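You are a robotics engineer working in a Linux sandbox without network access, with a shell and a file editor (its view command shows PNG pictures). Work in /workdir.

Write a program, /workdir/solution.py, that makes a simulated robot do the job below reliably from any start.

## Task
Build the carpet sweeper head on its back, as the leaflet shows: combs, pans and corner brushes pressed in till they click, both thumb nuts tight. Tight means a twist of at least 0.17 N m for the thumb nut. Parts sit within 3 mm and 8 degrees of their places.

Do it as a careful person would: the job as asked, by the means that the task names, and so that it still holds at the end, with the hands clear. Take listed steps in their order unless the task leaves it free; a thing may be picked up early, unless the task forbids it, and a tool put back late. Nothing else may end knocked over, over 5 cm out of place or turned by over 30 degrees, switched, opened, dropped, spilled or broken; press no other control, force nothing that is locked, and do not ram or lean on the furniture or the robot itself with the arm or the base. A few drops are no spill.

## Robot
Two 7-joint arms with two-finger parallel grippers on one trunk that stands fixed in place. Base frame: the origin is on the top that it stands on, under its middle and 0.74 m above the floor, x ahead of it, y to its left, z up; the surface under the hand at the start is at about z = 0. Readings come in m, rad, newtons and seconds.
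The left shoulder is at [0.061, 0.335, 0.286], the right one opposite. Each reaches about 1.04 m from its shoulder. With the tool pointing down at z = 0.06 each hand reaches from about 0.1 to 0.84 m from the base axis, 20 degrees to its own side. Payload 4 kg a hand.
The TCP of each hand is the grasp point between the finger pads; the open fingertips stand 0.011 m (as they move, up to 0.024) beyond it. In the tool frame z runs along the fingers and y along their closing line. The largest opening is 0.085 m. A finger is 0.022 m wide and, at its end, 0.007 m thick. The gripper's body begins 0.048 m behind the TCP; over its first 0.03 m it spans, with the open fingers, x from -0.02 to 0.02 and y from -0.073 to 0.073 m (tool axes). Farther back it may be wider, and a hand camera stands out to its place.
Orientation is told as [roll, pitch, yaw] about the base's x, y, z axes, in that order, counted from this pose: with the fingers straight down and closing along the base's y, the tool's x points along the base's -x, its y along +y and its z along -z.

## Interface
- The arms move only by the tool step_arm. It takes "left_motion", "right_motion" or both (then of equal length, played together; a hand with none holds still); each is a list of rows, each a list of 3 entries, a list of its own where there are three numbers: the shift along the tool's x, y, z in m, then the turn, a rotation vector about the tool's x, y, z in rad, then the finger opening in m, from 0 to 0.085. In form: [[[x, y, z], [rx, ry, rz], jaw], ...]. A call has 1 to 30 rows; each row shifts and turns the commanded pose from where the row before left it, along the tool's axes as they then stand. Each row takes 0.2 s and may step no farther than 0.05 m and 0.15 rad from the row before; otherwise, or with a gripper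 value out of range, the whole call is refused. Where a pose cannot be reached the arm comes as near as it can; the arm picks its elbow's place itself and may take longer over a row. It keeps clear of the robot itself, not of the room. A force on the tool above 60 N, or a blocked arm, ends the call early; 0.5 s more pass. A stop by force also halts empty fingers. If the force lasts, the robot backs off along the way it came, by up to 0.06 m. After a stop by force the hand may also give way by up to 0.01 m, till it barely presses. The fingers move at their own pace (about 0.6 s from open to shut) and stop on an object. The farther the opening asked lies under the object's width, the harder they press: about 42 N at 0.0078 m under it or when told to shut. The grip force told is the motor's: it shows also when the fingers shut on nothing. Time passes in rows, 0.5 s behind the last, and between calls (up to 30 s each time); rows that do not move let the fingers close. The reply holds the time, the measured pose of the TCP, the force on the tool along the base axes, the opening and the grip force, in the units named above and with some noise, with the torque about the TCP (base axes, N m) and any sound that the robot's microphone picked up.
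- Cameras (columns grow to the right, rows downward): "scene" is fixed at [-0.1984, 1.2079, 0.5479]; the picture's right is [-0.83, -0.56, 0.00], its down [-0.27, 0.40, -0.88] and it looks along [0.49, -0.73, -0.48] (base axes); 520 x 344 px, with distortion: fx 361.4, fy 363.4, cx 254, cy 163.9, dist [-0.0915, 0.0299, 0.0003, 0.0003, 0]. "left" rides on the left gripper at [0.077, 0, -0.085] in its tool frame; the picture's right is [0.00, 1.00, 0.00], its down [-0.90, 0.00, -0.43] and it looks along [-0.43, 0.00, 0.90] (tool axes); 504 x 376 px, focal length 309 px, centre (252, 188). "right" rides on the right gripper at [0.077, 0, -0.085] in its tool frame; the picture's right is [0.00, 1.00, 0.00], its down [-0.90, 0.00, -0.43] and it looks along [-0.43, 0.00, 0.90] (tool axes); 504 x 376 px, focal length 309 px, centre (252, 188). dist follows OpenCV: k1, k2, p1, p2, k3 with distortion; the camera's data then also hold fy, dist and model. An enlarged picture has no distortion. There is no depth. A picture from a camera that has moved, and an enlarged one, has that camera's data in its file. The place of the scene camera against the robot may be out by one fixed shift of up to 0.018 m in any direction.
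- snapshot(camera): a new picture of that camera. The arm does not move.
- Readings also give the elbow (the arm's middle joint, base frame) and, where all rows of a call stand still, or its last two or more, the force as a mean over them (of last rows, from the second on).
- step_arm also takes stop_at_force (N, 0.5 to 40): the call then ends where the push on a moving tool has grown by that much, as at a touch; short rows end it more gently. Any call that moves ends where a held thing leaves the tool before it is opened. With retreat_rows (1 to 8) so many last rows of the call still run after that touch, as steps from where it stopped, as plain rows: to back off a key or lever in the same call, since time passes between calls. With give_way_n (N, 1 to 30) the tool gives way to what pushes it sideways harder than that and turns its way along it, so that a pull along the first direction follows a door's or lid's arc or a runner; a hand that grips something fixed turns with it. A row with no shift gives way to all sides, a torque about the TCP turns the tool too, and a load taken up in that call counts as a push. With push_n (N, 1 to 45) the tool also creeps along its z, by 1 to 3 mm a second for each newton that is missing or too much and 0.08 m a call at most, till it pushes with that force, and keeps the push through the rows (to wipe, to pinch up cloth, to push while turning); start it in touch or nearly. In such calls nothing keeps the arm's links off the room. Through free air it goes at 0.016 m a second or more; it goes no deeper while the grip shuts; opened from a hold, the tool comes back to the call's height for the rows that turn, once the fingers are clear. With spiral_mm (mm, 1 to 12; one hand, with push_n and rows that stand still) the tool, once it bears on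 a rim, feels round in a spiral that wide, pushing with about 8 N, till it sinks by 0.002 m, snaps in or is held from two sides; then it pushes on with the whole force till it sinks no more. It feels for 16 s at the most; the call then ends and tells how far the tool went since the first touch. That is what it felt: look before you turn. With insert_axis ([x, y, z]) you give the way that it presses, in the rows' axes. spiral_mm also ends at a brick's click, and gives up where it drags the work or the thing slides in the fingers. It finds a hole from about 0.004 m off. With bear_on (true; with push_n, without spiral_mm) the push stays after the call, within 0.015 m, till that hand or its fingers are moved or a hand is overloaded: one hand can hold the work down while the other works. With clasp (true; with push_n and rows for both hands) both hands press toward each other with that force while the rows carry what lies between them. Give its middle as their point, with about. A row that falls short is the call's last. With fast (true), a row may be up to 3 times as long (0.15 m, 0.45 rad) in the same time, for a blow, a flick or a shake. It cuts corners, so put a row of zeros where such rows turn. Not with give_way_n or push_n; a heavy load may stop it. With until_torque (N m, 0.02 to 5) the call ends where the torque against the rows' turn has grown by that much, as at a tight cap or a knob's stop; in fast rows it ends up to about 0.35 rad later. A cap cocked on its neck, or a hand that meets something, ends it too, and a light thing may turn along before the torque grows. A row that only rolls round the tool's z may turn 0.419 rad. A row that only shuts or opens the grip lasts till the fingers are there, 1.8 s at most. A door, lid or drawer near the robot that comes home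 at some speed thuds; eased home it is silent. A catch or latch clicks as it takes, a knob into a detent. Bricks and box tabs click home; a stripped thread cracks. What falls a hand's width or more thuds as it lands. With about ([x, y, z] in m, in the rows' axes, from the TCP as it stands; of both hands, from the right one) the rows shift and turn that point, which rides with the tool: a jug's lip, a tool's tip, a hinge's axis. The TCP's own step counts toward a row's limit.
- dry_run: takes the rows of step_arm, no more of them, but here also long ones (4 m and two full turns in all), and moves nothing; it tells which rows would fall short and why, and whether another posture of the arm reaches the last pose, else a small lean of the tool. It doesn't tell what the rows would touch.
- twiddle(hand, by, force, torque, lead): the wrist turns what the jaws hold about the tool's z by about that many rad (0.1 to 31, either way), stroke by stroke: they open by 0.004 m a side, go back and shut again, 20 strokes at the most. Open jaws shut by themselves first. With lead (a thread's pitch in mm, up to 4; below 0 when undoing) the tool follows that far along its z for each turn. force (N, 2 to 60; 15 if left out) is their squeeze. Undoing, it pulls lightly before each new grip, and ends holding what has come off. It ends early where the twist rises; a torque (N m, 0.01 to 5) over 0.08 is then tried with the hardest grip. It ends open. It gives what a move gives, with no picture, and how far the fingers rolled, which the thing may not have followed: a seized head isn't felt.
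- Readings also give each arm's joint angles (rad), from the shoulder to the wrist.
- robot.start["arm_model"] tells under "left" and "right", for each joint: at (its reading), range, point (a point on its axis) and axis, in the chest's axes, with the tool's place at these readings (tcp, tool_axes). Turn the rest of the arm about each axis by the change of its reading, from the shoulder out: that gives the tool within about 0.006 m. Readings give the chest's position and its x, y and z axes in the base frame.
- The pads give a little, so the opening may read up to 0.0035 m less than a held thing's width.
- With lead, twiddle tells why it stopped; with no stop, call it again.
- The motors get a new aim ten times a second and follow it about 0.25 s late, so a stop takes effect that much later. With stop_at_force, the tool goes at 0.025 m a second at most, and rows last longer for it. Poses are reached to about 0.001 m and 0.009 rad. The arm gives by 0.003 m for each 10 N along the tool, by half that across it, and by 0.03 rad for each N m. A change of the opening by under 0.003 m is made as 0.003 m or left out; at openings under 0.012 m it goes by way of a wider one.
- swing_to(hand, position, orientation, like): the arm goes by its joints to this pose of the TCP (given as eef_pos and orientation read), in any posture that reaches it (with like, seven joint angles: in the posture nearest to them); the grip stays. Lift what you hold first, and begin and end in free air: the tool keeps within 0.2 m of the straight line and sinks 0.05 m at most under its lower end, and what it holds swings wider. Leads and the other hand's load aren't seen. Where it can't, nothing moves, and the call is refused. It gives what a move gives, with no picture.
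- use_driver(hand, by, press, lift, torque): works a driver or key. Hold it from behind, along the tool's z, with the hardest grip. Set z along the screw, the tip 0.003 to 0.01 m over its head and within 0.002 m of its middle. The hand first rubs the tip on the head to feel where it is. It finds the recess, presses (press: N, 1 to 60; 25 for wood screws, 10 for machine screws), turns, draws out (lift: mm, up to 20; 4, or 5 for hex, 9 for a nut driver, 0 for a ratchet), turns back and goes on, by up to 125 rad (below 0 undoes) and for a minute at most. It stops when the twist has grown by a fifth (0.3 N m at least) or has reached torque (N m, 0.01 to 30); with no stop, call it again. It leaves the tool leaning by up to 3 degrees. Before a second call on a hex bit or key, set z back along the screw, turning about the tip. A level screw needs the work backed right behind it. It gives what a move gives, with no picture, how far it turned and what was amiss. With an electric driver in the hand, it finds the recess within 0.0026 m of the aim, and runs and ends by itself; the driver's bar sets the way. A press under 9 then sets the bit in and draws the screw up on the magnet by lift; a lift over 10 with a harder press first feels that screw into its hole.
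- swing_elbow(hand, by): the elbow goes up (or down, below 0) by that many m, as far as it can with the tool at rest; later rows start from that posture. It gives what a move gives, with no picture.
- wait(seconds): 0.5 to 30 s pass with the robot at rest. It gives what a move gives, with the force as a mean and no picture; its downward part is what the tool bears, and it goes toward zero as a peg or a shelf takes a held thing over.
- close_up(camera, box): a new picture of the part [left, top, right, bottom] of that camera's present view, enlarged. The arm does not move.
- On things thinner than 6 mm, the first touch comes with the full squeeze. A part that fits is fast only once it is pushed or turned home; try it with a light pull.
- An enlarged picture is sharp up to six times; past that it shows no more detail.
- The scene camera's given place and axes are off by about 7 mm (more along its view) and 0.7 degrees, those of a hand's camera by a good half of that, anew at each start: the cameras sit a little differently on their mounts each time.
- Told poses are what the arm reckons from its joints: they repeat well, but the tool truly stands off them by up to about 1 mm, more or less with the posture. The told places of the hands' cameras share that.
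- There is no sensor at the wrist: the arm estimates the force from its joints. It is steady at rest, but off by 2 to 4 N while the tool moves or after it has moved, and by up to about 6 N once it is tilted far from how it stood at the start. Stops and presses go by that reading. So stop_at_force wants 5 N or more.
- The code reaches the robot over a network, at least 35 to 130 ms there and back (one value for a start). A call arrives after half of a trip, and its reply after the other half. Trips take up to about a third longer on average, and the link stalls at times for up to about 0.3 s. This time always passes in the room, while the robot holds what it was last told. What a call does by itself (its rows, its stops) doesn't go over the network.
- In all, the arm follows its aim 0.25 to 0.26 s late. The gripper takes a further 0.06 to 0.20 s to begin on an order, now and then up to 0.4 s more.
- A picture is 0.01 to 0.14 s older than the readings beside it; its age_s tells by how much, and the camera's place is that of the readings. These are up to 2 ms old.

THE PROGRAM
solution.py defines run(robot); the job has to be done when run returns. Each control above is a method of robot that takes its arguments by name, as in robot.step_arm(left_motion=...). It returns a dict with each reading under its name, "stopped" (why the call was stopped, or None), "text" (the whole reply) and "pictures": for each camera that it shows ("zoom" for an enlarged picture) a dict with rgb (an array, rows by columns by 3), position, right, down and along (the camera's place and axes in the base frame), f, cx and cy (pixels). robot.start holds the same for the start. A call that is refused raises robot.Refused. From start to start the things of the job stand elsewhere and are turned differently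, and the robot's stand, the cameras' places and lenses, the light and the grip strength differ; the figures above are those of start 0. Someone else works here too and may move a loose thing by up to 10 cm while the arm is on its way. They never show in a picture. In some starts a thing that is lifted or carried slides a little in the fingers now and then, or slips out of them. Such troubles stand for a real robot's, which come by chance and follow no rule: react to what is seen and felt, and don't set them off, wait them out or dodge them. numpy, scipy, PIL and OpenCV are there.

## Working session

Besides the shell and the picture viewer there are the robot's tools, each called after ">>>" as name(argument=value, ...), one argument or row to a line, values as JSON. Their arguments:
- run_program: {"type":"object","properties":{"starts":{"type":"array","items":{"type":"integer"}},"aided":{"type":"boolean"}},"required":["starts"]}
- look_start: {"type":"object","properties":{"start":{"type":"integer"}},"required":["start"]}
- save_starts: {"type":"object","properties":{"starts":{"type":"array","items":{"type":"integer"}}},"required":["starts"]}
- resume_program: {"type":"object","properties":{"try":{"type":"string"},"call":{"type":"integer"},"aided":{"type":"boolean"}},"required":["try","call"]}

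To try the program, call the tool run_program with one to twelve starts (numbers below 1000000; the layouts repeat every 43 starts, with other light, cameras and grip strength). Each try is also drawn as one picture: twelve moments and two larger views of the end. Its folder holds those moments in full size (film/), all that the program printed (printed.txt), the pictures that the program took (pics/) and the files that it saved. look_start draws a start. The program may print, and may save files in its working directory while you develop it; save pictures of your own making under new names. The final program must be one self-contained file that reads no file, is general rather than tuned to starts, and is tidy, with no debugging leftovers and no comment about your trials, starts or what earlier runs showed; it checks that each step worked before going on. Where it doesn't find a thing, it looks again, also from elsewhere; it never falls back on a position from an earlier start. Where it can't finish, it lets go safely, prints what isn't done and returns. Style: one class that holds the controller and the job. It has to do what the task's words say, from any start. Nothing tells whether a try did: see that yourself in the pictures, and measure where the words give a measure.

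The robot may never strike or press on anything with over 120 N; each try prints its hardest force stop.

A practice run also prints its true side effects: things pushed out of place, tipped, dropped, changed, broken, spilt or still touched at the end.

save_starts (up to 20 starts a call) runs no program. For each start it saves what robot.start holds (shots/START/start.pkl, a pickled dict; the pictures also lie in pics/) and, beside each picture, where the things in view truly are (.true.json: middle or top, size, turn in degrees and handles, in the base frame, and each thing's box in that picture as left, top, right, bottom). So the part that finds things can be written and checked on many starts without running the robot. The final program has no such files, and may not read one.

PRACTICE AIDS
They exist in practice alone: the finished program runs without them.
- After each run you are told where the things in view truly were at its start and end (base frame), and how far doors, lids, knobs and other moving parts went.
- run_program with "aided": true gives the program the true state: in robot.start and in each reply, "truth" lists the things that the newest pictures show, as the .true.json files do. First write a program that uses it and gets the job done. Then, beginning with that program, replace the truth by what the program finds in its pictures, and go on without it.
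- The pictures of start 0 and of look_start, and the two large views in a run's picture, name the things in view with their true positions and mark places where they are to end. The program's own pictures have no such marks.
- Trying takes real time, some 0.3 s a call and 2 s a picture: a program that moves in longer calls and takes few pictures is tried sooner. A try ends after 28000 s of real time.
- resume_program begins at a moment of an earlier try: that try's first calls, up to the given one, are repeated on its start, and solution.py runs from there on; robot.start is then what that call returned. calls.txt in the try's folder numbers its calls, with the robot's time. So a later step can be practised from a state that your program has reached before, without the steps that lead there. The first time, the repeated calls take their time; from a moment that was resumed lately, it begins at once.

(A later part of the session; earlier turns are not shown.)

```bash
cd /workdir; ls; ls runs; du -sh runs; wc -l src/*
```

```text
__pycache__
dev
pics
runs
shots
solution.py
src
start0
v
034_start31
034_start32
034_start33
034_start34
034_start35
034_start36
034_start37
034_start39
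034_start44
034_start51
034_start56
034_start81
035_start1
035_start11
035_start13
035_start2
035_start3
035_start31
035_start36
035_start37
035_start39
035_start6
035_start8
035_start9
3.1G	runs
   193 src/1_geom.py
    94 src/2_models.py
   279 src/3_vision.py
   334 src/4_finding.py
   410 src/5_planning.py
   779 src/6_builder.py
  2089 total
```

```bash
cd /workdir; cat src/6_builder.py | sed -n 1,520p
```

```text
class Trouble(Exception):
    """A step went wrong and may be tried again."""


class Refusal(Trouble):
    """The robot refused a call."""


class SweeperBuilder:
    """Drives both arms, keeps track of the things on the table, and does the job."""

    def __init__(self, robot):
        self.robot, self.state, self.sounds = robot, robot.start, ""
        self.jaw = dict.fromkeys(HANDS, OPEN)
        self.mount = dict.fromkeys(HANDS, NOMINAL_MOUNT)
        self.held = dict.fromkeys(HANDS)
        self.things, self.overview, self.shunned = [new_thing("robot", np.eye(4))], [], []
        self.housing = self.home = None

    # ------------------------------------------------------------ moving

    def ask(self, control, **arguments):
        try:
            reply = getattr(self.robot, control)(**arguments)
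        except self.robot.Refused as refusal:
            raise Refusal(f"{control} was refused: {refusal}") from None
        self.sounds += str(reply.get("heard", ""))
        return reply

    def call(self, control, **arguments):
        """Use a control that gives readings, and notice a part that has left the fingers. Gives why it stopped."""
        self.state = self.ask(control, **arguments)
        for hand, part in self.held.items():
            if part and self.jaw[hand] == 0 and self.opening(hand) < 0.4 * part.width:
                self.give_up_hold(hand, self.tool(hand) @ part.tool_part)
                self.lose(part, f"slipped out of the {hand} hand")
        return self.state["stopped"] or ("out of reach" if "out of reach" in self.state["text"] else None)

    def tool(self, hand):
        turn = Rotation.from_euler("xyz", self.state[f"{hand}_orientation"]).as_rotvec()
        return pose(self.state[f"{hand}_eef_pos"], turn) @ READING_ZERO

    def opening(self, hand):
        return self.state[f"{hand}_opening"]

    def force(self, hand):
        return np.array(self.state.get(f"{hand}_mean force", self.state[f"{hand}_ft_force"]))

    def rows(self, hand, poses, pace=1.0):
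        """Rows that lead the tool from where it stands through these poses."""
        rows, last = [], self.tool(hand)
        for goal in poses:
            step = inv(last) @ goal
            way, turn = step[:3, 3], turn_of(step)
            count = int(max(norm(way) / 0.049, norm(turn) / 0.147) / pace) + 1
            rows += [[(way @ pose(turn=turn * k / count)[:3, :3] / count).tolist(), (turn / count).tolist(),
                      self.jaw[hand]]
                     for k in range(count)]
            last = goal
        return rows

    def move(self, hand, *poses, pace=1.0, rest=0, **options):
        """Go through the poses in straight lines, then rest some rows. Gives the reason if the move was stopped."""
        rows = self.rows(hand, poses, pace) + [[[0, 0, 0], [0, 0, 0], self.jaw[hand]]] * rest
        for k in range(0, len(rows), 30):
            stopped = self.call("step_arm", **{f"{hand}_motion": rows[k:k + 30]}, **options)
            if stopped:
                return stopped
        return None

    def go(self, hand, *poses, **options):
        """A move through free air."""
        if self.move(hand, *poses, **options):
            raise Trouble(f"the {hand} hand was stopped on its way")

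    def settle(self, hand, goal, across=0.0005, along=0.0015):
        """Correct the small rest of a move until the tool reads as standing that near the goal."""
        for gain in (1, 0.7, 0.7, 0.5, 0.5, 0.5):
            miss = inv(self.tool(hand)) @ goal
            if max(norm(miss[:2, 3]), 0.08 * norm(turn_of(miss))) < across and abs(miss[2, 3]) < along:
                return
            self.go(hand, self.tool(hand) @ pose(gain * miss[:3, 3], gain * turn_of(miss)), pace=0.3, rest=1)
        if norm((inv(goal) @ self.tool(hand))[:3, 3]) > 0.003:
            raise Trouble(f"the {hand} hand fell short")

    def feel(self, hand, goal, pace=0.1):
        """Move gently towards the goal. Tells whether the hand met something."""
        return self.move(hand, goal, pace=pace, stop_at_force=8) is not None

    def bear(self, hand, push, unloaded):
        """Shift the arm's aim so that it bears straight down with that force; unloaded is its reading in the air."""
        self.move(hand, pose((self.force(hand) - unloaded - (0, 0, push)) * GIVE) @ self.tool(hand), rest=3)

    def touch_down(self, hand, depth):
        """Lower the held part until it bears lightly, by that depth at most. Gives the force read before."""
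        self.move(hand, rest=3)
        unloaded = self.force(hand)
        if self.feel(hand, shift(z=-depth) @ self.tool(hand), pace=0.04):
            self.bear(hand, 3, unloaded)
        return unloaded

    def set_jaw(self, hand, opening):
        self.jaw[hand] = float(min(opening, OPEN))
        self.move(hand, rest=2)

    def back_off(self, hand, way=0.045, pace=0.25):
        """Draw the hand back along its fingers."""
        self.move(hand, reachable(hand, self.tool(hand) @ shift(z=-way), 0), pace=pace, rest=1)

    def swept(self, hand):
        """Points on the hand and on what it holds, in the tool's frame."""
        part = self.held[hand]
        shape = gripper(round((part.width if part else self.jaw[hand]) / MM))
        return np.vstack([shape.fingers[::7], shape.links[::3], shape.body]
                         + ([apply(part.tool_part, SKINS[part.kind][::5])] if part else []))

    def aloft(self, hand, tool):
        """That tool pose, raised until the hand and its load are at carrying height."""
        return reachable(hand, shift(z=max(0, CARRY_HEIGHT - apply(tool, self.swept(hand))[:, 2].min())) @ tool)

    def room(self, hand, tool):
        """How far the hand and its load would be from the nearest thing."""
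        return clearance(apply(tool, self.swept(hand)), self.placed()).min()

    def clear_path(self, hand, goal):
        """The shortest way to the goal, at carrying height or over it, that is clear and suits the arm; or None."""
        start, unfit = self.aloft(hand, self.tool(hand)), []
        needed = min(0.015, self.room(hand, start) - 0.002, self.room(hand, goal) - 0.002)
        for detour in DETOURS:
            if len(unfit) < 6 and all(norm(np.subtract(detour, other)) > 0.09 for other in unfit):
                path = [start] + [self.aloft(hand, tool) for tool in route(hand, start, goal, *detour)][:-1]
                if all(self.room(hand, tool) > needed for tool in path[::3] + path[1::3] + path[2::3]):
                    if self.in_reach(hand, path + [goal]):
                        return path + [goal]
                    unfit.append(detour)
        return None

    def travel(self, hand, goal):
        """Go to a pose through free air. If the arm has wound itself up, unfold it and begin again."""
        if not self.held[hand]:
            self.jaw[hand] = OPEN
        for wound in (False, True):
            if wound:
                self.unfold(hand)
            path = self.clear_path(hand, goal)
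            if path and not self.move(hand, *path, rest=1):
                return
            if path and self.state["stopped"]:
                raise Trouble(f"the {hand} hand was stopped on its way")
        raise Trouble(f"the {hand} hand has no clear way")

    def in_reach(self, hand, path):
        some = path[:-1:1 + len(path) // 20] + path[-1:]
        return "fall short" not in self.ask("dry_run", **{f"{hand}_motion": self.rows(hand, some, pace=20)})["text"]

    def parked(self, hand):
        return gap(self.tool(hand), lookout(hand, BEARINGS[0])) < 0.03

    def park(self, hand):
        """Take a hand out of the other's way, high on its own side."""
        if not self.parked(hand):
            self.travel(hand, lookout(hand, BEARINGS[0]))

    def unfold(self, hand):
        """Raise a hand and swing its arm from any posture to a lookout on its own side, elbow up."""
        self.move(hand, shift(-0.03, 0, max(0, 0.38 - self.tool(hand)[2, 3])) @ self.tool(hand))
        here = SIDE[hand] * to_polar(hand, self.tool(hand))[1]
        for bearing in sorted(BEARINGS, key=lambda bearing: abs(bearing - here - 0.8) if self.housing else -bearing):
            goal = lookout(hand, bearing)
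            orientation = Rotation.from_matrix((goal @ inv(READING_ZERO))[:3, :3]).as_euler("xyz")
            with suppress(Refusal):
                return self.call("swing_to", hand=hand, position=goal[:3, 3].tolist(), orientation=orientation.tolist(),
                                 like=[-bearing, 0.1, 0, 1.6, 0, 1.0, 0])
        raise Trouble(f"the {hand} arm can't be unfolded")

    def withdraw(self):
        """After trouble, draw the empty hands back from whatever they touch, and lift a held part clear."""
        for hand in sorted(HANDS, key=lambda hand: self.held[hand] is not None):
            if self.held[hand]:
                self.go(hand, self.aloft(hand, self.tool(hand)), pace=0.25)
            elif not self.parked(hand):
                if self.jaw[hand] == 0:
                    self.set_jaw(hand, max(NARROWEST, self.opening(hand) + 0.006))
                self.move(hand, reachable(hand, self.tool(hand) @ shift(z=-0.045), 0), pace=0.25, stop_at_force=20)

    # ------------------------------------------------------------ what is where

    def add(self, thing):
        self.things.append(thing)
        return thing

    def placed(self, but=None):
        """The things whose places are known."""
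        return [thing for thing in self.things
                if thing is not but and not (thing.lost or thing.base and thing.base.lost)]

    def loose(self, kind):
        return [thing for thing in self.things if thing.kind == kind and not thing.seat]

    def vacant(self, seats):
        return [seat for seat in seats if not any(thing.seat is seat for thing in self.things)]

    def relocate(self, thing, frame):
        """Note a thing's new place; what it bears goes along."""
        for rider in self.things:
            if rider.base is thing:
                rider.frame = frame @ inv(thing.frame) @ rider.frame
        thing.frame = frame

    def lose(self, thing, how="is not in its place"):
        thing.lost, thing.base, thing.seat = True, None, None
        thing.mistaken.append(thing.frame)
        raise Trouble(f"the {thing.kind} {how}")

    # ------------------------------------------------------------ seeing

    def look(self, hand):
        picture = self.ask("snapshot", camera=hand)["pictures"][hand]
        return make_view(picture, self.tool(hand), self.mount[hand], self.opening(hand))

    def look_from(self, hand, tool):
        self.park(OTHER[hand])
        self.travel(hand, tool)
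        return self.look(hand)

    def look_at(self, point, distance, earlier=()):
        """A picture of a point from about that distance, and from another side than these views."""
        options = [(cost + 0.5 * self.parked(hand), hand, tool) for hand in HANDS
                   for cost, tool in vantages(hand, point, distance, self.placed(), earlier)]
        for _, hand, tool in sorted(options, key=lambda option: option[0]):
            if self.room(hand, tool) > 0.03:
                return self.look_from(hand, tool)
        raise Trouble("there is no place to look from")

    def blockers(self, view, thing):
        """What may hide a thing in a picture."""
        found = bulks(other for other in self.placed(thing) if gap(other.frame, thing.frame) < 0.25)
        for hand, part in self.held.items():
            if part and part is not thing:
                found.append((BULKS[part.kind], self.tool(hand) @ part.tool_part))
            if not self.parked(hand) and gap(self.tool(hand), view.tool) > 0:
                found.append((gripper(round(self.opening(hand) / MM)).shape, self.tool(hand)))
        return found

    def calibrate(self, hand, views):
        """Find how the camera sits on the hand from where the open fingers show in its pictures."""
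        fingers = Record(**vars(views[0]))
        fingers.image, fingers.camera = np.mean([view.image for view in views], axis=0), NOMINAL_MOUNT
        fingers.hand = OPEN_PADS, shift(z=-1)
        error, _ = align(OPEN_PADS, np.eye(4), [fingers], [0.004] * 3 + [0.007] * 3, NOMINAL_MOUNT)
        self.mount[hand] = inv(error) @ NOMINAL_MOUNT
        for view in views:
            view.camera = view.tool @ self.mount[hand]

    def survey(self):
        """Look over the whole table and find the kit. What isn't seen counts as lost, to be searched for."""
        self.things, self.overview = self.things[:1], []
        for hand in sorted(HANDS, key=lambda hand: -SIDE[hand] * self.tool(hand)[1, 3]):
            self.unfold(hand)
            self.park(hand)
        for hand in HANDS:
            views = [self.look_from(hand, lookout(hand, bearing)) for bearing in BEARINGS]
            self.calibrate(hand, views)
            self.overview += views
        self.housing, = self.take_stock("housing", 1, shift(x=0.4), 1.2)
        if self.housing.lost:
            self.find_again(self.housing)
        self.home = self.housing.frame
        leaflet = self.add(new_thing("leaflet", find_leaflet(self.overview, self.home)))
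        self.add(new_thing("wall", shift(x=leaflet.frame[0, 3])))
        for kind, count in STOCK.items():
            for thing in self.take_stock(kind, count, self.home, 0.5 if count == 1 else 0.75):
                for part, frame in contents(kind, thing.frame):
                    self.add(new_thing(part, frame, base=thing))
        spread = [thing.frame[1, 3] for thing in self.things if thing.kind in SHAPES]
        self.add(new_thing("fence", shift(y=max(spread) + 0.22)))
        self.add(new_thing("fence", shift(y=min(spread) - 0.22) @ spin(z=PI)))

    def take_stock(self, kind, count, near, within):
        found = sightings(kind, self.overview, TILTS[kind] if kind == "comb" else [0], self.placed(), near, within)
        if kind == "rack":
            found.sort(key=lambda rack: -rack.quality - min(
                likeness(*wheel, self.overview) for wheel in contents(kind, rack.frame)))
        things = [new_thing(kind, sighting.frame) for sighting in found[:count]]
        things += [new_thing(kind, near, lost=True) for _ in range(count - len(things))]
        return [self.add(thing) for thing in things]

    def sweep(self, point):
        """Pictures for a search: one round that point, then of the whole table from the nearest lookouts on."""
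        with suppress(Trouble):
            yield self.look_at(point, 0.42)
        posts = [(hand, lookout(hand, bearing, radius))
                 for radius in (0.43, 0.66) for hand in HANDS for bearing in BEARINGS]
        for hand, tool in sorted(posts, key=lambda post: gap(post[1] @ NOMINAL_MOUNT, pose(point))):
            with suppress(Trouble):
                if self.room(hand, tool) > 0.02:
                    yield self.look_from(hand, tool)

    def find_again(self, thing):
        """Search for a lost thing, asking less of a match the longer it takes."""
        def merit(sighting):
            misses = sum(gap(sighting.frame, frame) < 0.01 for frame in thing.mistaken)
            return sighting.quality - 0.3 * gap(sighting.frame, thing.frame) - 0.07 * misses

        kind, found, examined = thing.kind, [], []
        for count, view in enumerate(self.sweep(thing.frame[:3, 3])):
            if kind in BASES:
                for sighting in sightings(kind, [view], [0], self.placed(), thing.frame, 1.0):
                    frame = min(sighting.frame @ HALF_TURNS, key=lambda at: norm(turn_of(inv(at) @ thing.frame)))
                    found.append(new_thing(kind, frame))
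                    found[-1].quality = sighting.quality
            else:
                fresh = [stray for stray in strays(kind, view, self.placed())
                         if merit(stray) > 0.3 and all(gap(stray.frame, frame) > 0.025 for frame in examined)]
                for stray in sorted(fresh, key=merit, reverse=True)[:2]:
                    if max(map(merit, found), default=0) < 0.6:
                        examined.append(stray.frame)
                        with suppress(Trouble):
                            found.append(self.examine(kind, stray.frame[:3, 3]))
            best = max(found, key=merit, default=None)
            if best and merit(best) > 0.52 - 0.015 * count:
                thing.lost, thing.base, thing.seat, thing.propped = False, best.base, best.seat, best.propped
                return self.relocate(thing, best.frame)
        raise Trouble(f"the {kind} was not found")

    def examine(self, kind, point):
        """Look closely at a point from three sides, and tell how a part of that kind would lie there."""
        views, niches = [], []
        for _ in range(3):
            views.append(self.look_at(point, 0.25, views))
        for base in self.placed():
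            if base.kind in BASES and clearance(point[None], [base], table=False)[0] < 0.05:
                view = max(views, key=lambda view: shown_share(view, apply(base.frame, SHAPES[base.kind].filling)))
                frame, share = measure(base.kind, base.frame, view, 1, self.blockers(view, base))
                self.relocate(base, frame if share > 0.5 else base.frame)
                niches += [new_thing(kind, at, base) for part, at in contents(base.kind, base.frame) if part == kind]
        for seat in self.vacant([seat for step in LEAFLET for seat in step if seat.kind == kind]):
            place = self.housing.frame @ seat.place
            if kind in LAID_IN:
                niches.append(new_thing(kind, place, self.housing, seat))
            elif kind == "nut":
                niches += [new_thing(kind, place @ shift(z=z), self.housing) for z in (0.001, 0.003, 0.005)]
            else:
                niches.append(new_thing(kind, place @ shift(z=0.003), propped=True))
        return identify(kind, views, point, self.placed(), niches)

    def track(self, view, thing):
        """Measure anew a thing that rests on the table, on a base that has just been measured, or anyhow."""
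        blockers = self.blockers(view, thing)
        if thing.base:
            frame, quality = fit_edges(thing.kind, thing.frame, [view], ON_BASE, blockers, thing.frame)
        elif thing.propped:
            frame, quality = fit_edges(thing.kind, thing.frame, [view], LEANING, blockers)
        else:
            rest = levelled(thing.kind, thing.frame)
            frame, quality = measure(thing.kind, rest, view, 1, blockers)
            wider, better = measure(thing.kind, rest, view, 4, blockers)
            if better > quality + 0.05:
                frame, quality = wider, better
        if quality < (0.3 if thing.kind == "brush" or thing.propped else 0.4 if thing.base else 0.5):
            self.lose(thing)
        self.relocate(thing, frame if thing.base or thing.propped else levelled(thing.kind, frame))
        thing.mistaken = []

    def check_hold(self, hand, view):
        """See by its tracing whether the held part has slid in the fingers, and note where it now lies."""
        part = self.held[hand]
        expected, about = view.tool @ part.tool_part, plumb(view.tool)
        frame, share = align(part.tracing, expected, [view], SLID, about)
        if share < 0.7:
            askew, better = align(part.tracing, expected, [view], ASKEW, about)
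            if better > share + 0.08:
                frame, share = askew, better
        if share < 0.35:
            part.regrip = True
            raise Trouble(f"the {part.kind} is not seen as it was gripped")
        part.tool_part = inv(view.tool) @ frame

    # ------------------------------------------------------------ handling parts

    def plan(self, part, seat):
        """How to take a part: so that it can go straight to its seat, or else in the easiest way."""
        kind, others, place = part.kind, self.placed(part), self.housing.frame @ seat.place
        plans = [best_grip(kind, [part.frame, place], others, self.shunned, ways=SEATING[kind])]
        for hand in HANDS if plans[0].cost > 8 else ():
            plans.append(best_grip(kind, [part.frame], others, self.shunned, [hand]))
            plans[-1].cost += 8 + min(5, best_grip(kind, [place], others, self.shunned,
                                                   [OTHER[hand]], SEATING[kind]).cost)
        return min(plans, key=lambda plan: plan.cost)

    def fetch(self, seats):
        """Pick up the part that is easiest to bring to one of these seats."""
        parts = self.loose(seats[0].kind)
        for part in parts:
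            if part.base is self.housing:
                return self.finish_nut(part, seats)
        parts = [part for part in parts if part.propped] or parts
        plans = [[self.plan(part, seat) for seat in seats] for part in parts]
        costs = np.array([[min(plan.cost, 99) for plan in row] for row in plans])
        i, j = min(zip(*linear_sum_assignment(costs)), key=lambda pair: costs[pair])
        if plans[i][j].cost == np.inf:
            if clearance(upright(parts[i].frame)[None, :3, 3], [self.housing], table=False)[0] > 0.002:
                self.make_room(partial(taking_cost, parts[i]))
            self.lose(parts[i], "is out of reach")
        hand, parts[i].goal = plans[i][j].hand, seats[j]
        self.take(parts[i], plans[i][j])
        self.go(hand, shift(z=0.03) @ self.tool(hand), pace=0.2)

    def take(self, part, plan):
        """Come in on a resting part, looking at it twice on the way, and grip it."""
        hand, grip = plan.hand, plan.grip
        part_tool = inv(part.frame) @ plan.frames[0] @ grip.tool

        def locate(view):
            for thing in filter(None, (part.base, part)):
                self.track(view, thing)
            return part.frame @ part_tool

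        self.shunned.append((hand, part.frame @ part_tool))
        tool = locate(self.look_from(hand, reachable(hand, part.frame @ part_tool @ shift(z=-0.115))))
        if (crowding(tool, grip.width, grip.slack, self.placed(part), LEEWAY) == np.inf
                or not self.in_reach(hand, [tool @ shift(z=-0.04), tool])):
            raise Trouble(f"the {part.kind} can't be gripped that way")
        self.stand_off(hand, grip, tool)
        tool = locate(self.look(hand))
        tumbled = part.kind not in ("wheel", "roller") and (part.propped or part.frame[2, 2] < 0.9)
        self.grip(hand, part, grip, tool)
        part.regrip = tumbled or grip.cost >= 2
        self.shunned.pop()

    def stand_off(self, hand, grip, tool):
        self.jaw[hand] = max(NARROWEST, grip.width + 2 * grip.slack)
        self.go(hand, tool @ shift(z=-0.04), pace=0.6, rest=2)

    def shut(self, hand, grip, kind):
        self.set_jaw(hand, 0)
        if abs(self.opening(hand) - grip.width) > min(0.004, 0.6 * grip.width):
            raise Trouble(f"the fingers did not shut on the {kind}")

    def grip(self, hand, part, grip, tool):
        """Move in from the stand-off, shut the fingers on the part and measure how it lies between them."""
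        self.settle(hand, tool @ shift(z=-0.04), 0.0008, 0.003)
        if self.feel(hand, tool):
            raise Trouble(f"the fingers met something at the {part.kind}")
        self.settle(hand, tool)
        self.shut(hand, grip, part.kind)
        view = self.look(hand)
        miss = inv(view.tool) @ tool
        expected = view.tool @ pose(miss[:3, 3] * (1, 0, 1), turn_of(miss) * (0, 1, 0)) @ inv(tool) @ part.frame
        blockers = self.blockers(view, part)
        guesses = [(expected, spread) for spread in ((TUMBLED,) if part.propped else (GRIPPED, TUMBLED))]
        frame, share = best_fit(part.kind, guesses, view, blockers, plumb(view.tool), margin=0.2)
        if share < 0.25:
            raise Trouble(f"the {part.kind} is not seen between the fingers")
        self.things, self.held[hand] = [thing for thing in self.things if thing is not part], part
        part.tool_part, part.width, part.slack = inv(view.tool) @ frame, grip.width, grip.slack
        part.tracing, part.base = trace(BULKS[part.kind], frame, view, blockers), None
        part.regrip = part.propped = False

    def present_grip(self, hand):
        part = self.held[hand]
        return Record(tool=inv(part.tool_part), width=part.width, slack=part.slack)

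    def give_up_hold(self, hand, frame):
        part, self.held[hand] = self.held[hand], None
        self.relocate(self.add(part), frame)

    def release(self, hand, grip):
        """Open the fingers a little and draw them back."""
        self.set_jaw(hand, max(NARROWEST, grip.width + 2 * grip.slack))
        self.back_off(hand)

    def let_go(self, hand, frame):
        """Leave the held part, which rests at that pose."""
        grip = self.present_grip(hand)
        self.give_up_hold(hand, frame)
        self.release(hand, grip)

    def deliver(self, hand):
        """Take the held part to its seat or, if this grip can't, a stage nearer."""
        part, grip, things = self.held[hand], self.present_grip(hand), self.placed()
        place = self.housing.frame @ part.goal.place
        self.park(OTHER[hand])
        if not part.regrip:
            if part.kind == "nut":
                frame, sweep = screwing_arc(hand, place, grip, things)
            else:
                frame, sweep = best_hold(hand, part.kind, place, grip, things, self.shunned, LEEWAY)[1], 0
            if frame is not None:
                return self.insert(hand, frame, sweep)
        spot = find_relay(hand, part.kind, grip, resting(part.kind), place, things, self.overview)
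        meeting = self.plan_meeting(hand, place) if spot is None else None
        if meeting:
            return self.hand_over(hand, meeting)
        for rest in TIPPED_RESTS.get(part.kind, ()) if spot is None else ():
            spot = find_relay(hand, part.kind, grip, rest, place, things, self.overview)
            if spot is not None:
                self.shunned.append((hand, spot @ grip.tool))
                break
        if spot is None:
            part.regrip = False
            raise Trouble(f"there is no way to bring the {part.kind} to its seat")
        return self.set_down(hand, spot)

    def set_down(self, hand, frame):
        part = self.held[hand]
        goal = frame @ inv(part.tool_part)
        self.travel(hand, self.aloft(hand, goal))
        if not self.feel(hand, shift(z=0.01) @ goal):
            self.settle(hand, shift(z=0.01) @ goal, 0.001, 0.003)
            self.touch_down(hand, 0.014)
        self.let_go(hand, laid_flat(part.kind, frame))

    def plan_meeting(self, giver, place):
        """Where the other hand can take the held part in the air, by a grip that can seat it or stand it upright."""
        kind, given = self.held[giver].kind, self.present_grip(giver)
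        ranked = sorted(SEATING[kind], key=lambda grip: grip.cost + min(
            best_hold(OTHER[giver], kind, place, grip, self.placed())[0], 23 + 3 * grip.tool[2, 2]))
        return next(filter(None, (find_meeting(giver, given, kind, grip, self.placed(), self.shunned)
                                  for grip in ranked[:12])), None)
```

```bash
cd /workdir; sed -n 520,780p src/6_builder.py
```

```text
                                  for grip in ranked[:12])), None)

    def hand_over(self, giver, meeting):
        taker, part, given, grip = OTHER[giver], self.held[giver], self.present_grip(giver), meeting.grip
        self.shunned.append((taker, meeting.taker))
        self.travel(giver, meeting.giver)
        self.travel(taker, meeting.taker @ shift(z=-0.11))
        view = self.look(taker)
        expected, blockers = self.tool(giver) @ part.tool_part, self.blockers(view, part)
        outline = align(BULKS[part.kind], expected, [view], PASSED, self.tool(giver), blockers, COLOURS[part.kind])[0]
        guesses = (expected, PASSED), (outline, np.multiply(PASSED, 0.3))
        part.frame, share = best_fit(part.kind, guesses, view, blockers, self.tool(giver))
        if share < 0.45:
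            raise Trouble(f"the {taker} hand does not see the {part.kind}")
        tool = part.frame @ given.tool @ inv(meeting.giver) @ meeting.taker
        self.stand_off(taker, grip, tool)
        self.grip(taker, part, grip, tool)
        self.held[giver] = None
        self.shunned.pop()
        self.release(giver, given)
        self.back_off(giver, 0.06, pace=1)

    def drag(self, plan):
        """Slide the housing over the table, and look where it has come to stand."""
        hand, housing = plan.hand, self.housing
        self.take(housing, plan)
        try:
            self.go(hand, plan.goal @ inv(upright(housing.frame)) @ self.tool(hand),
                    pace=0.05, rest=2, stop_at_force=25)
        finally:
            if self.held[hand]:
                self.let_go(hand, upright(self.tool(hand) @ housing.tool_part))
        self.track(self.look_at(housing.frame[:3, 3], 0.4), housing)

    def make_room(self, cost_of):
        """Drag the housing a little if that eases a piece of work. Tells whether it did."""
        plan = find_room(self.housing, self.home, cost_of, self.placed(self.housing), self.shunned)
        if plan:
            self.drag(plan)
        return plan is not None

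    def bring_home(self):
        """Drag the housing back if the work has taken it far from where it stood."""
        if self.housing.lost:
            self.find_again(self.housing)
        for _ in range(3):
            miss = inv(self.home) @ self.housing.frame
            if norm(miss[:2, 3]) < 0.035 and norm(turn_of(miss)) < 0.35:
                return
            plans = (drag_plan(self.housing, self.home @ pose(rest * miss[:3, 3], rest * turn_of(miss)),
                               self.placed(self.housing), self.shunned) for rest in (0, 0.3, 0.6))
            plan = next(filter(None, plans), None)
            if plan:
                self.drag(plan)
        raise Trouble("the housing is not back in its place")

    # ------------------------------------------------------------ seating parts

    def overlook(self, hand, tool):
        """A free pose a little over that one from which the camera sees the most of the housing."""
        points = apply(self.housing.frame, SHAPES["housing"].points[::8])
        poses = [shift(x, y, z) @ tool for x, y, z in product((0, -0.04, 0.04), (0, -0.04, 0.04), (0.07, 0.04))]
        poses.sort(key=lambda over: gap(over, tool) + 0.01 * strain(hand, over) - in_sight(over, points))
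        return next((over for over in poses if strain(hand, over) < np.inf and self.room(hand, over) > 0.012), tool)

    def take_aim(self, hand, entry):
        """Find the housing from above, come down to the entry pose, and measure part and housing in one picture."""
        self.travel(hand, self.overlook(hand, self.aloft(hand, entry())))
        view = self.look(hand)
        self.check_hold(hand, view)
        self.track(view, self.housing)
        self.go(hand, self.aloft(hand, entry()), entry(), pace=0.4, rest=1)
        self.settle(hand, entry(), 0.001, 0.003)
        view = self.look(hand)
        self.check_hold(hand, view)
        guesses = [(self.housing.frame, np.multiply(STAYED, doubt)) for doubt in (1, 0.4)]
        frame, share = best_fit("housing", guesses, view, self.blockers(view, self.housing))
        if share < 0.35:
            raise Trouble("the housing is not where it just was")
        self.relocate(self.housing, frame)

    def insert(self, hand, frame, sweep):
        """Put the held part into its seat, where it is to have that pose.

        If it catches, try a little aside: away from the end that got tipped up in the fingers, or else to each side.
        """
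        part, place = self.held[hand], inv(self.housing.frame) @ frame
        entry, aside = ENTRIES[part.kind][0], PROBES[0]

        def goal(height=0.0):
            return self.housing.frame @ shift(z=height) @ place @ inv(part.tool_part)

        self.shunned.append((hand, goal()))
        self.sounds = ""
        for count, probe in enumerate(PROBES):
            before = part.tool_part
            self.take_aim(hand, lambda: goal(entry))
            tipping = turn_of(part.tool_part @ inv(before))[1]
            aside = aside - (np.sign(tipping) * 1.3 * MM, 0) if count and abs(tipping) > 0.025 else probe
            if crowding(goal(), part.width, part.slack, self.placed(), LEEWAY) == np.inf:
                raise Trouble(f"the {part.kind} has slid too far in the fingers")
            if not self.in_reach(hand, [goal()]):
                raise Trouble(f"the {hand} hand does not reach the seat of the {part.kind}")
            if self.lower(hand, pose(plumb(goal())[:3, :2] @ aside) @ goal()):
                break
        else:
            part.regrip = True
            raise Trouble(f"the {part.kind} does not go into its seat")
        self.shunned.pop()
        if part.kind == "nut":
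            return self.tighten(hand, sweep)
        part.base, part.seat = self.housing, part.goal
        self.let_go(hand, self.housing.frame @ part.seat.place)
        if part.kind in LAID_IN:
            self.confirm(hand, part)

    def lower(self, hand, seated):
        """Lower the held part towards the tool pose at which it is seated. Tells whether it went in."""
        kind = self.held[hand].kind

        def height():
            return self.tool(hand)[2, 3] - seated[2, 3]

        for k, stage in enumerate(ENTRIES[kind]):
            if k and self.feel(hand, shift(z=stage) @ seated):
                return False
            self.settle(hand, shift(z=stage) @ seated)
        unloaded = self.touch_down(hand, height() + 0.005)
        if kind in LAID_IN:
            return abs(height()) < 0.0023
        if kind == "nut":
            if height() < 0.0115:
                self.move(hand, rest=2, push_n=5, spiral_mm=3)
                self.bear(hand, 1, unloaded)
            return height() < 0.0078
        return (height() < 0.0065 and self.press(hand, unloaded)) or self.clicked()

    def clicked(self):
        return "snap" in self.sounds or "click" in self.sounds

    def press(self, hand, unloaded):
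        """Press harder and harder until the part clicks home. Tells whether it did."""
        for push in PUSHES:
            clicked = self.clicked()
            self.bear(hand, push, unloaded)
            if clicked:
                break
        self.bear(hand, 2, unloaded)
        return self.clicked()

    def stroke(self, hand, angle, pace):
        """Turn the gripped nut, short of the wrist's stop and under a push that keeps the housing from turning along.

        Gives how far it went, and whether the torque ended it.
        """
        start, unloaded = self.tool(hand), self.force(hand)
        angle = max(0.5, min(angle, WRIST_STOP - SIDE[hand] * self.state[f"{hand}_joint angles"][6]))
        self.bear(hand, 15, unloaded)
        stopped = self.move(hand, self.tool(hand) @ spin(z=angle), pace=pace, push_n=15, until_torque=TIGHT)
        self.bear(hand, 0, unloaded)
        return turn_of(inv(start) @ self.tool(hand))[2], "torque" in (stopped or "")

    def tighten(self, hand, sweep):
        """Run the held nut down its stud until it bears the torque thrice in a row, the fingertips off the guard."""
        nut, grip, ready = self.held[hand], self.present_grip(hand), self.tool(hand)
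        ready[:3, 3] = *(ready @ nut.tool_part)[:2, 3], nut.goal.place[2, 3] + fingertip(grip.width) + 0.005
        self.relocate(self.housing, shift(*(ready - self.housing.frame @ nut.goal.place)[:2, 3]) @ self.housing.frame)
        self.give_up_hold(hand, self.housing.frame @ nut.goal.place)
        nut.lost = True
        turned, stops = self.stroke(hand, sweep, 0.6)
        while turned < WHOLE_THREAD and stops < 3:
            self.set_jaw(hand, grip.width + 2 * grip.slack)
            self.go(hand, ready, rest=1)
            self.settle(hand, ready, 0.001, 0.001)
            self.shut(hand, grip, "nut")
            angle, resisted = self.stroke(hand, 0.9, 0.25) if stops else self.stroke(hand, sweep, 0.6)
            turned, stops = turned + angle, stops + 1 if resisted else 0
        self.release(hand, grip)
        if stops < 3:
            nut.lost, nut.propped, nut.frame = False, True, nut.frame @ FLIPS["nut"][1]
            raise Trouble("the nut spins freely, as it does when upside down")
        nut.lost, nut.base, nut.seat = False, self.housing, nut.goal
        self.confirm(hand, nut)

    def finish_nut(self, nut, seats):
        """Tighten a nut that sits on its stud already."""
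        nut.goal = min(seats, key=lambda seat: gap(self.housing.frame @ seat.place, nut.frame))
        others = self.placed(nut)
        plan = best_grip("nut", [nut.frame], others, self.shunned, ways=SEATING["nut"])
        frame, sweep = screwing_arc(plan.hand, nut.frame, plan.grip, others) if plan.cost < np.inf else (None, 0)
        if frame is None:
            self.lose(nut, "is out of reach")
        self.take(nut, Record(hand=plan.hand, grip=plan.grip, frames=[frame]))
        self.tighten(plan.hand, sweep)

    def confirm(self, hand, part):
        """Look whether a part that gives no click lies in its seat."""
        self.jaw[hand] = OPEN
        self.back_off(hand, 0.06, pace=1)
        view = self.look(hand)
        self.track(view, self.housing)
        frame, share = fit_edges(part.kind, part.frame, [view], ON_BASE, self.blockers(view, part), part.frame)
        miss = inv(part.frame) @ frame
        if share < 0.3 or norm(miss[:3, 3]) > 0.003 or norm(turn_of(miss)) > 0.12:
            self.lose(part, "does not lie in its seat")

    # ------------------------------------------------------------ the job

    def fill_a_seat(self, step):
        """Work on until one more seat of this step is filled."""
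        seats = self.vacant(step)
        for _ in range(12):
            if len(self.vacant(step)) < max(len(seats), 1) or not seats:
                return
            parts = self.loose(seats[0].kind)
            lost = [thing for thing in [self.housing] + [part.base or part for part in parts] if thing.lost]
            holding = [hand for hand in HANDS if self.held[hand]]
            if lost:
                self.find_again(lost[0])
            elif holding:
                self.deliver(holding[0])
            elif any(part.propped for part in parts) or not self.make_room(partial(seating_cost, seats)):
                self.fetch(seats)
        raise Trouble(f"the {seats[0].kind} gets no nearer to its seat")

    def put_down(self, hand):
        """Put down what a hand may still hold."""
        if self.held[hand]:
            self.feel(hand, shift(z=-self.tool(hand)[2, 3]) @ self.tool(hand))
            self.let_go(hand, self.tool(hand) @ self.held[hand].tool_part)

    def persist(self, tries, action, *arguments):
        """Do something, and after each trouble withdraw and begin again. Tells whether it got done."""
        for count in range(tries):
            try:
                if count:
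                    self.withdraw()
                action(*arguments)
                return True
            except Trouble as trouble:
                print(f"Trouble: {trouble}.")
        return False

    def run(self):
        going = self.persist(3, self.survey)
        for step in LEAFLET:
            while going and self.vacant(step):
                going = self.persist(10, self.fill_a_seat, step)
        for hand in HANDS:
            self.persist(5, self.put_down, hand)
        if self.home is not None:
            self.persist(3, self.bring_home)
        for hand in HANDS:
            self.persist(5, self.park, hand)
        undone = [f"{len(self.vacant(step))} x {step[0].kind}" for step in LEAFLET if self.vacant(step)]
        print(f"Not done: {', '.join(undone)}." if undone else "The sweeper head is built.")


def run(robot):
    SweeperBuilder(robot).run()
```

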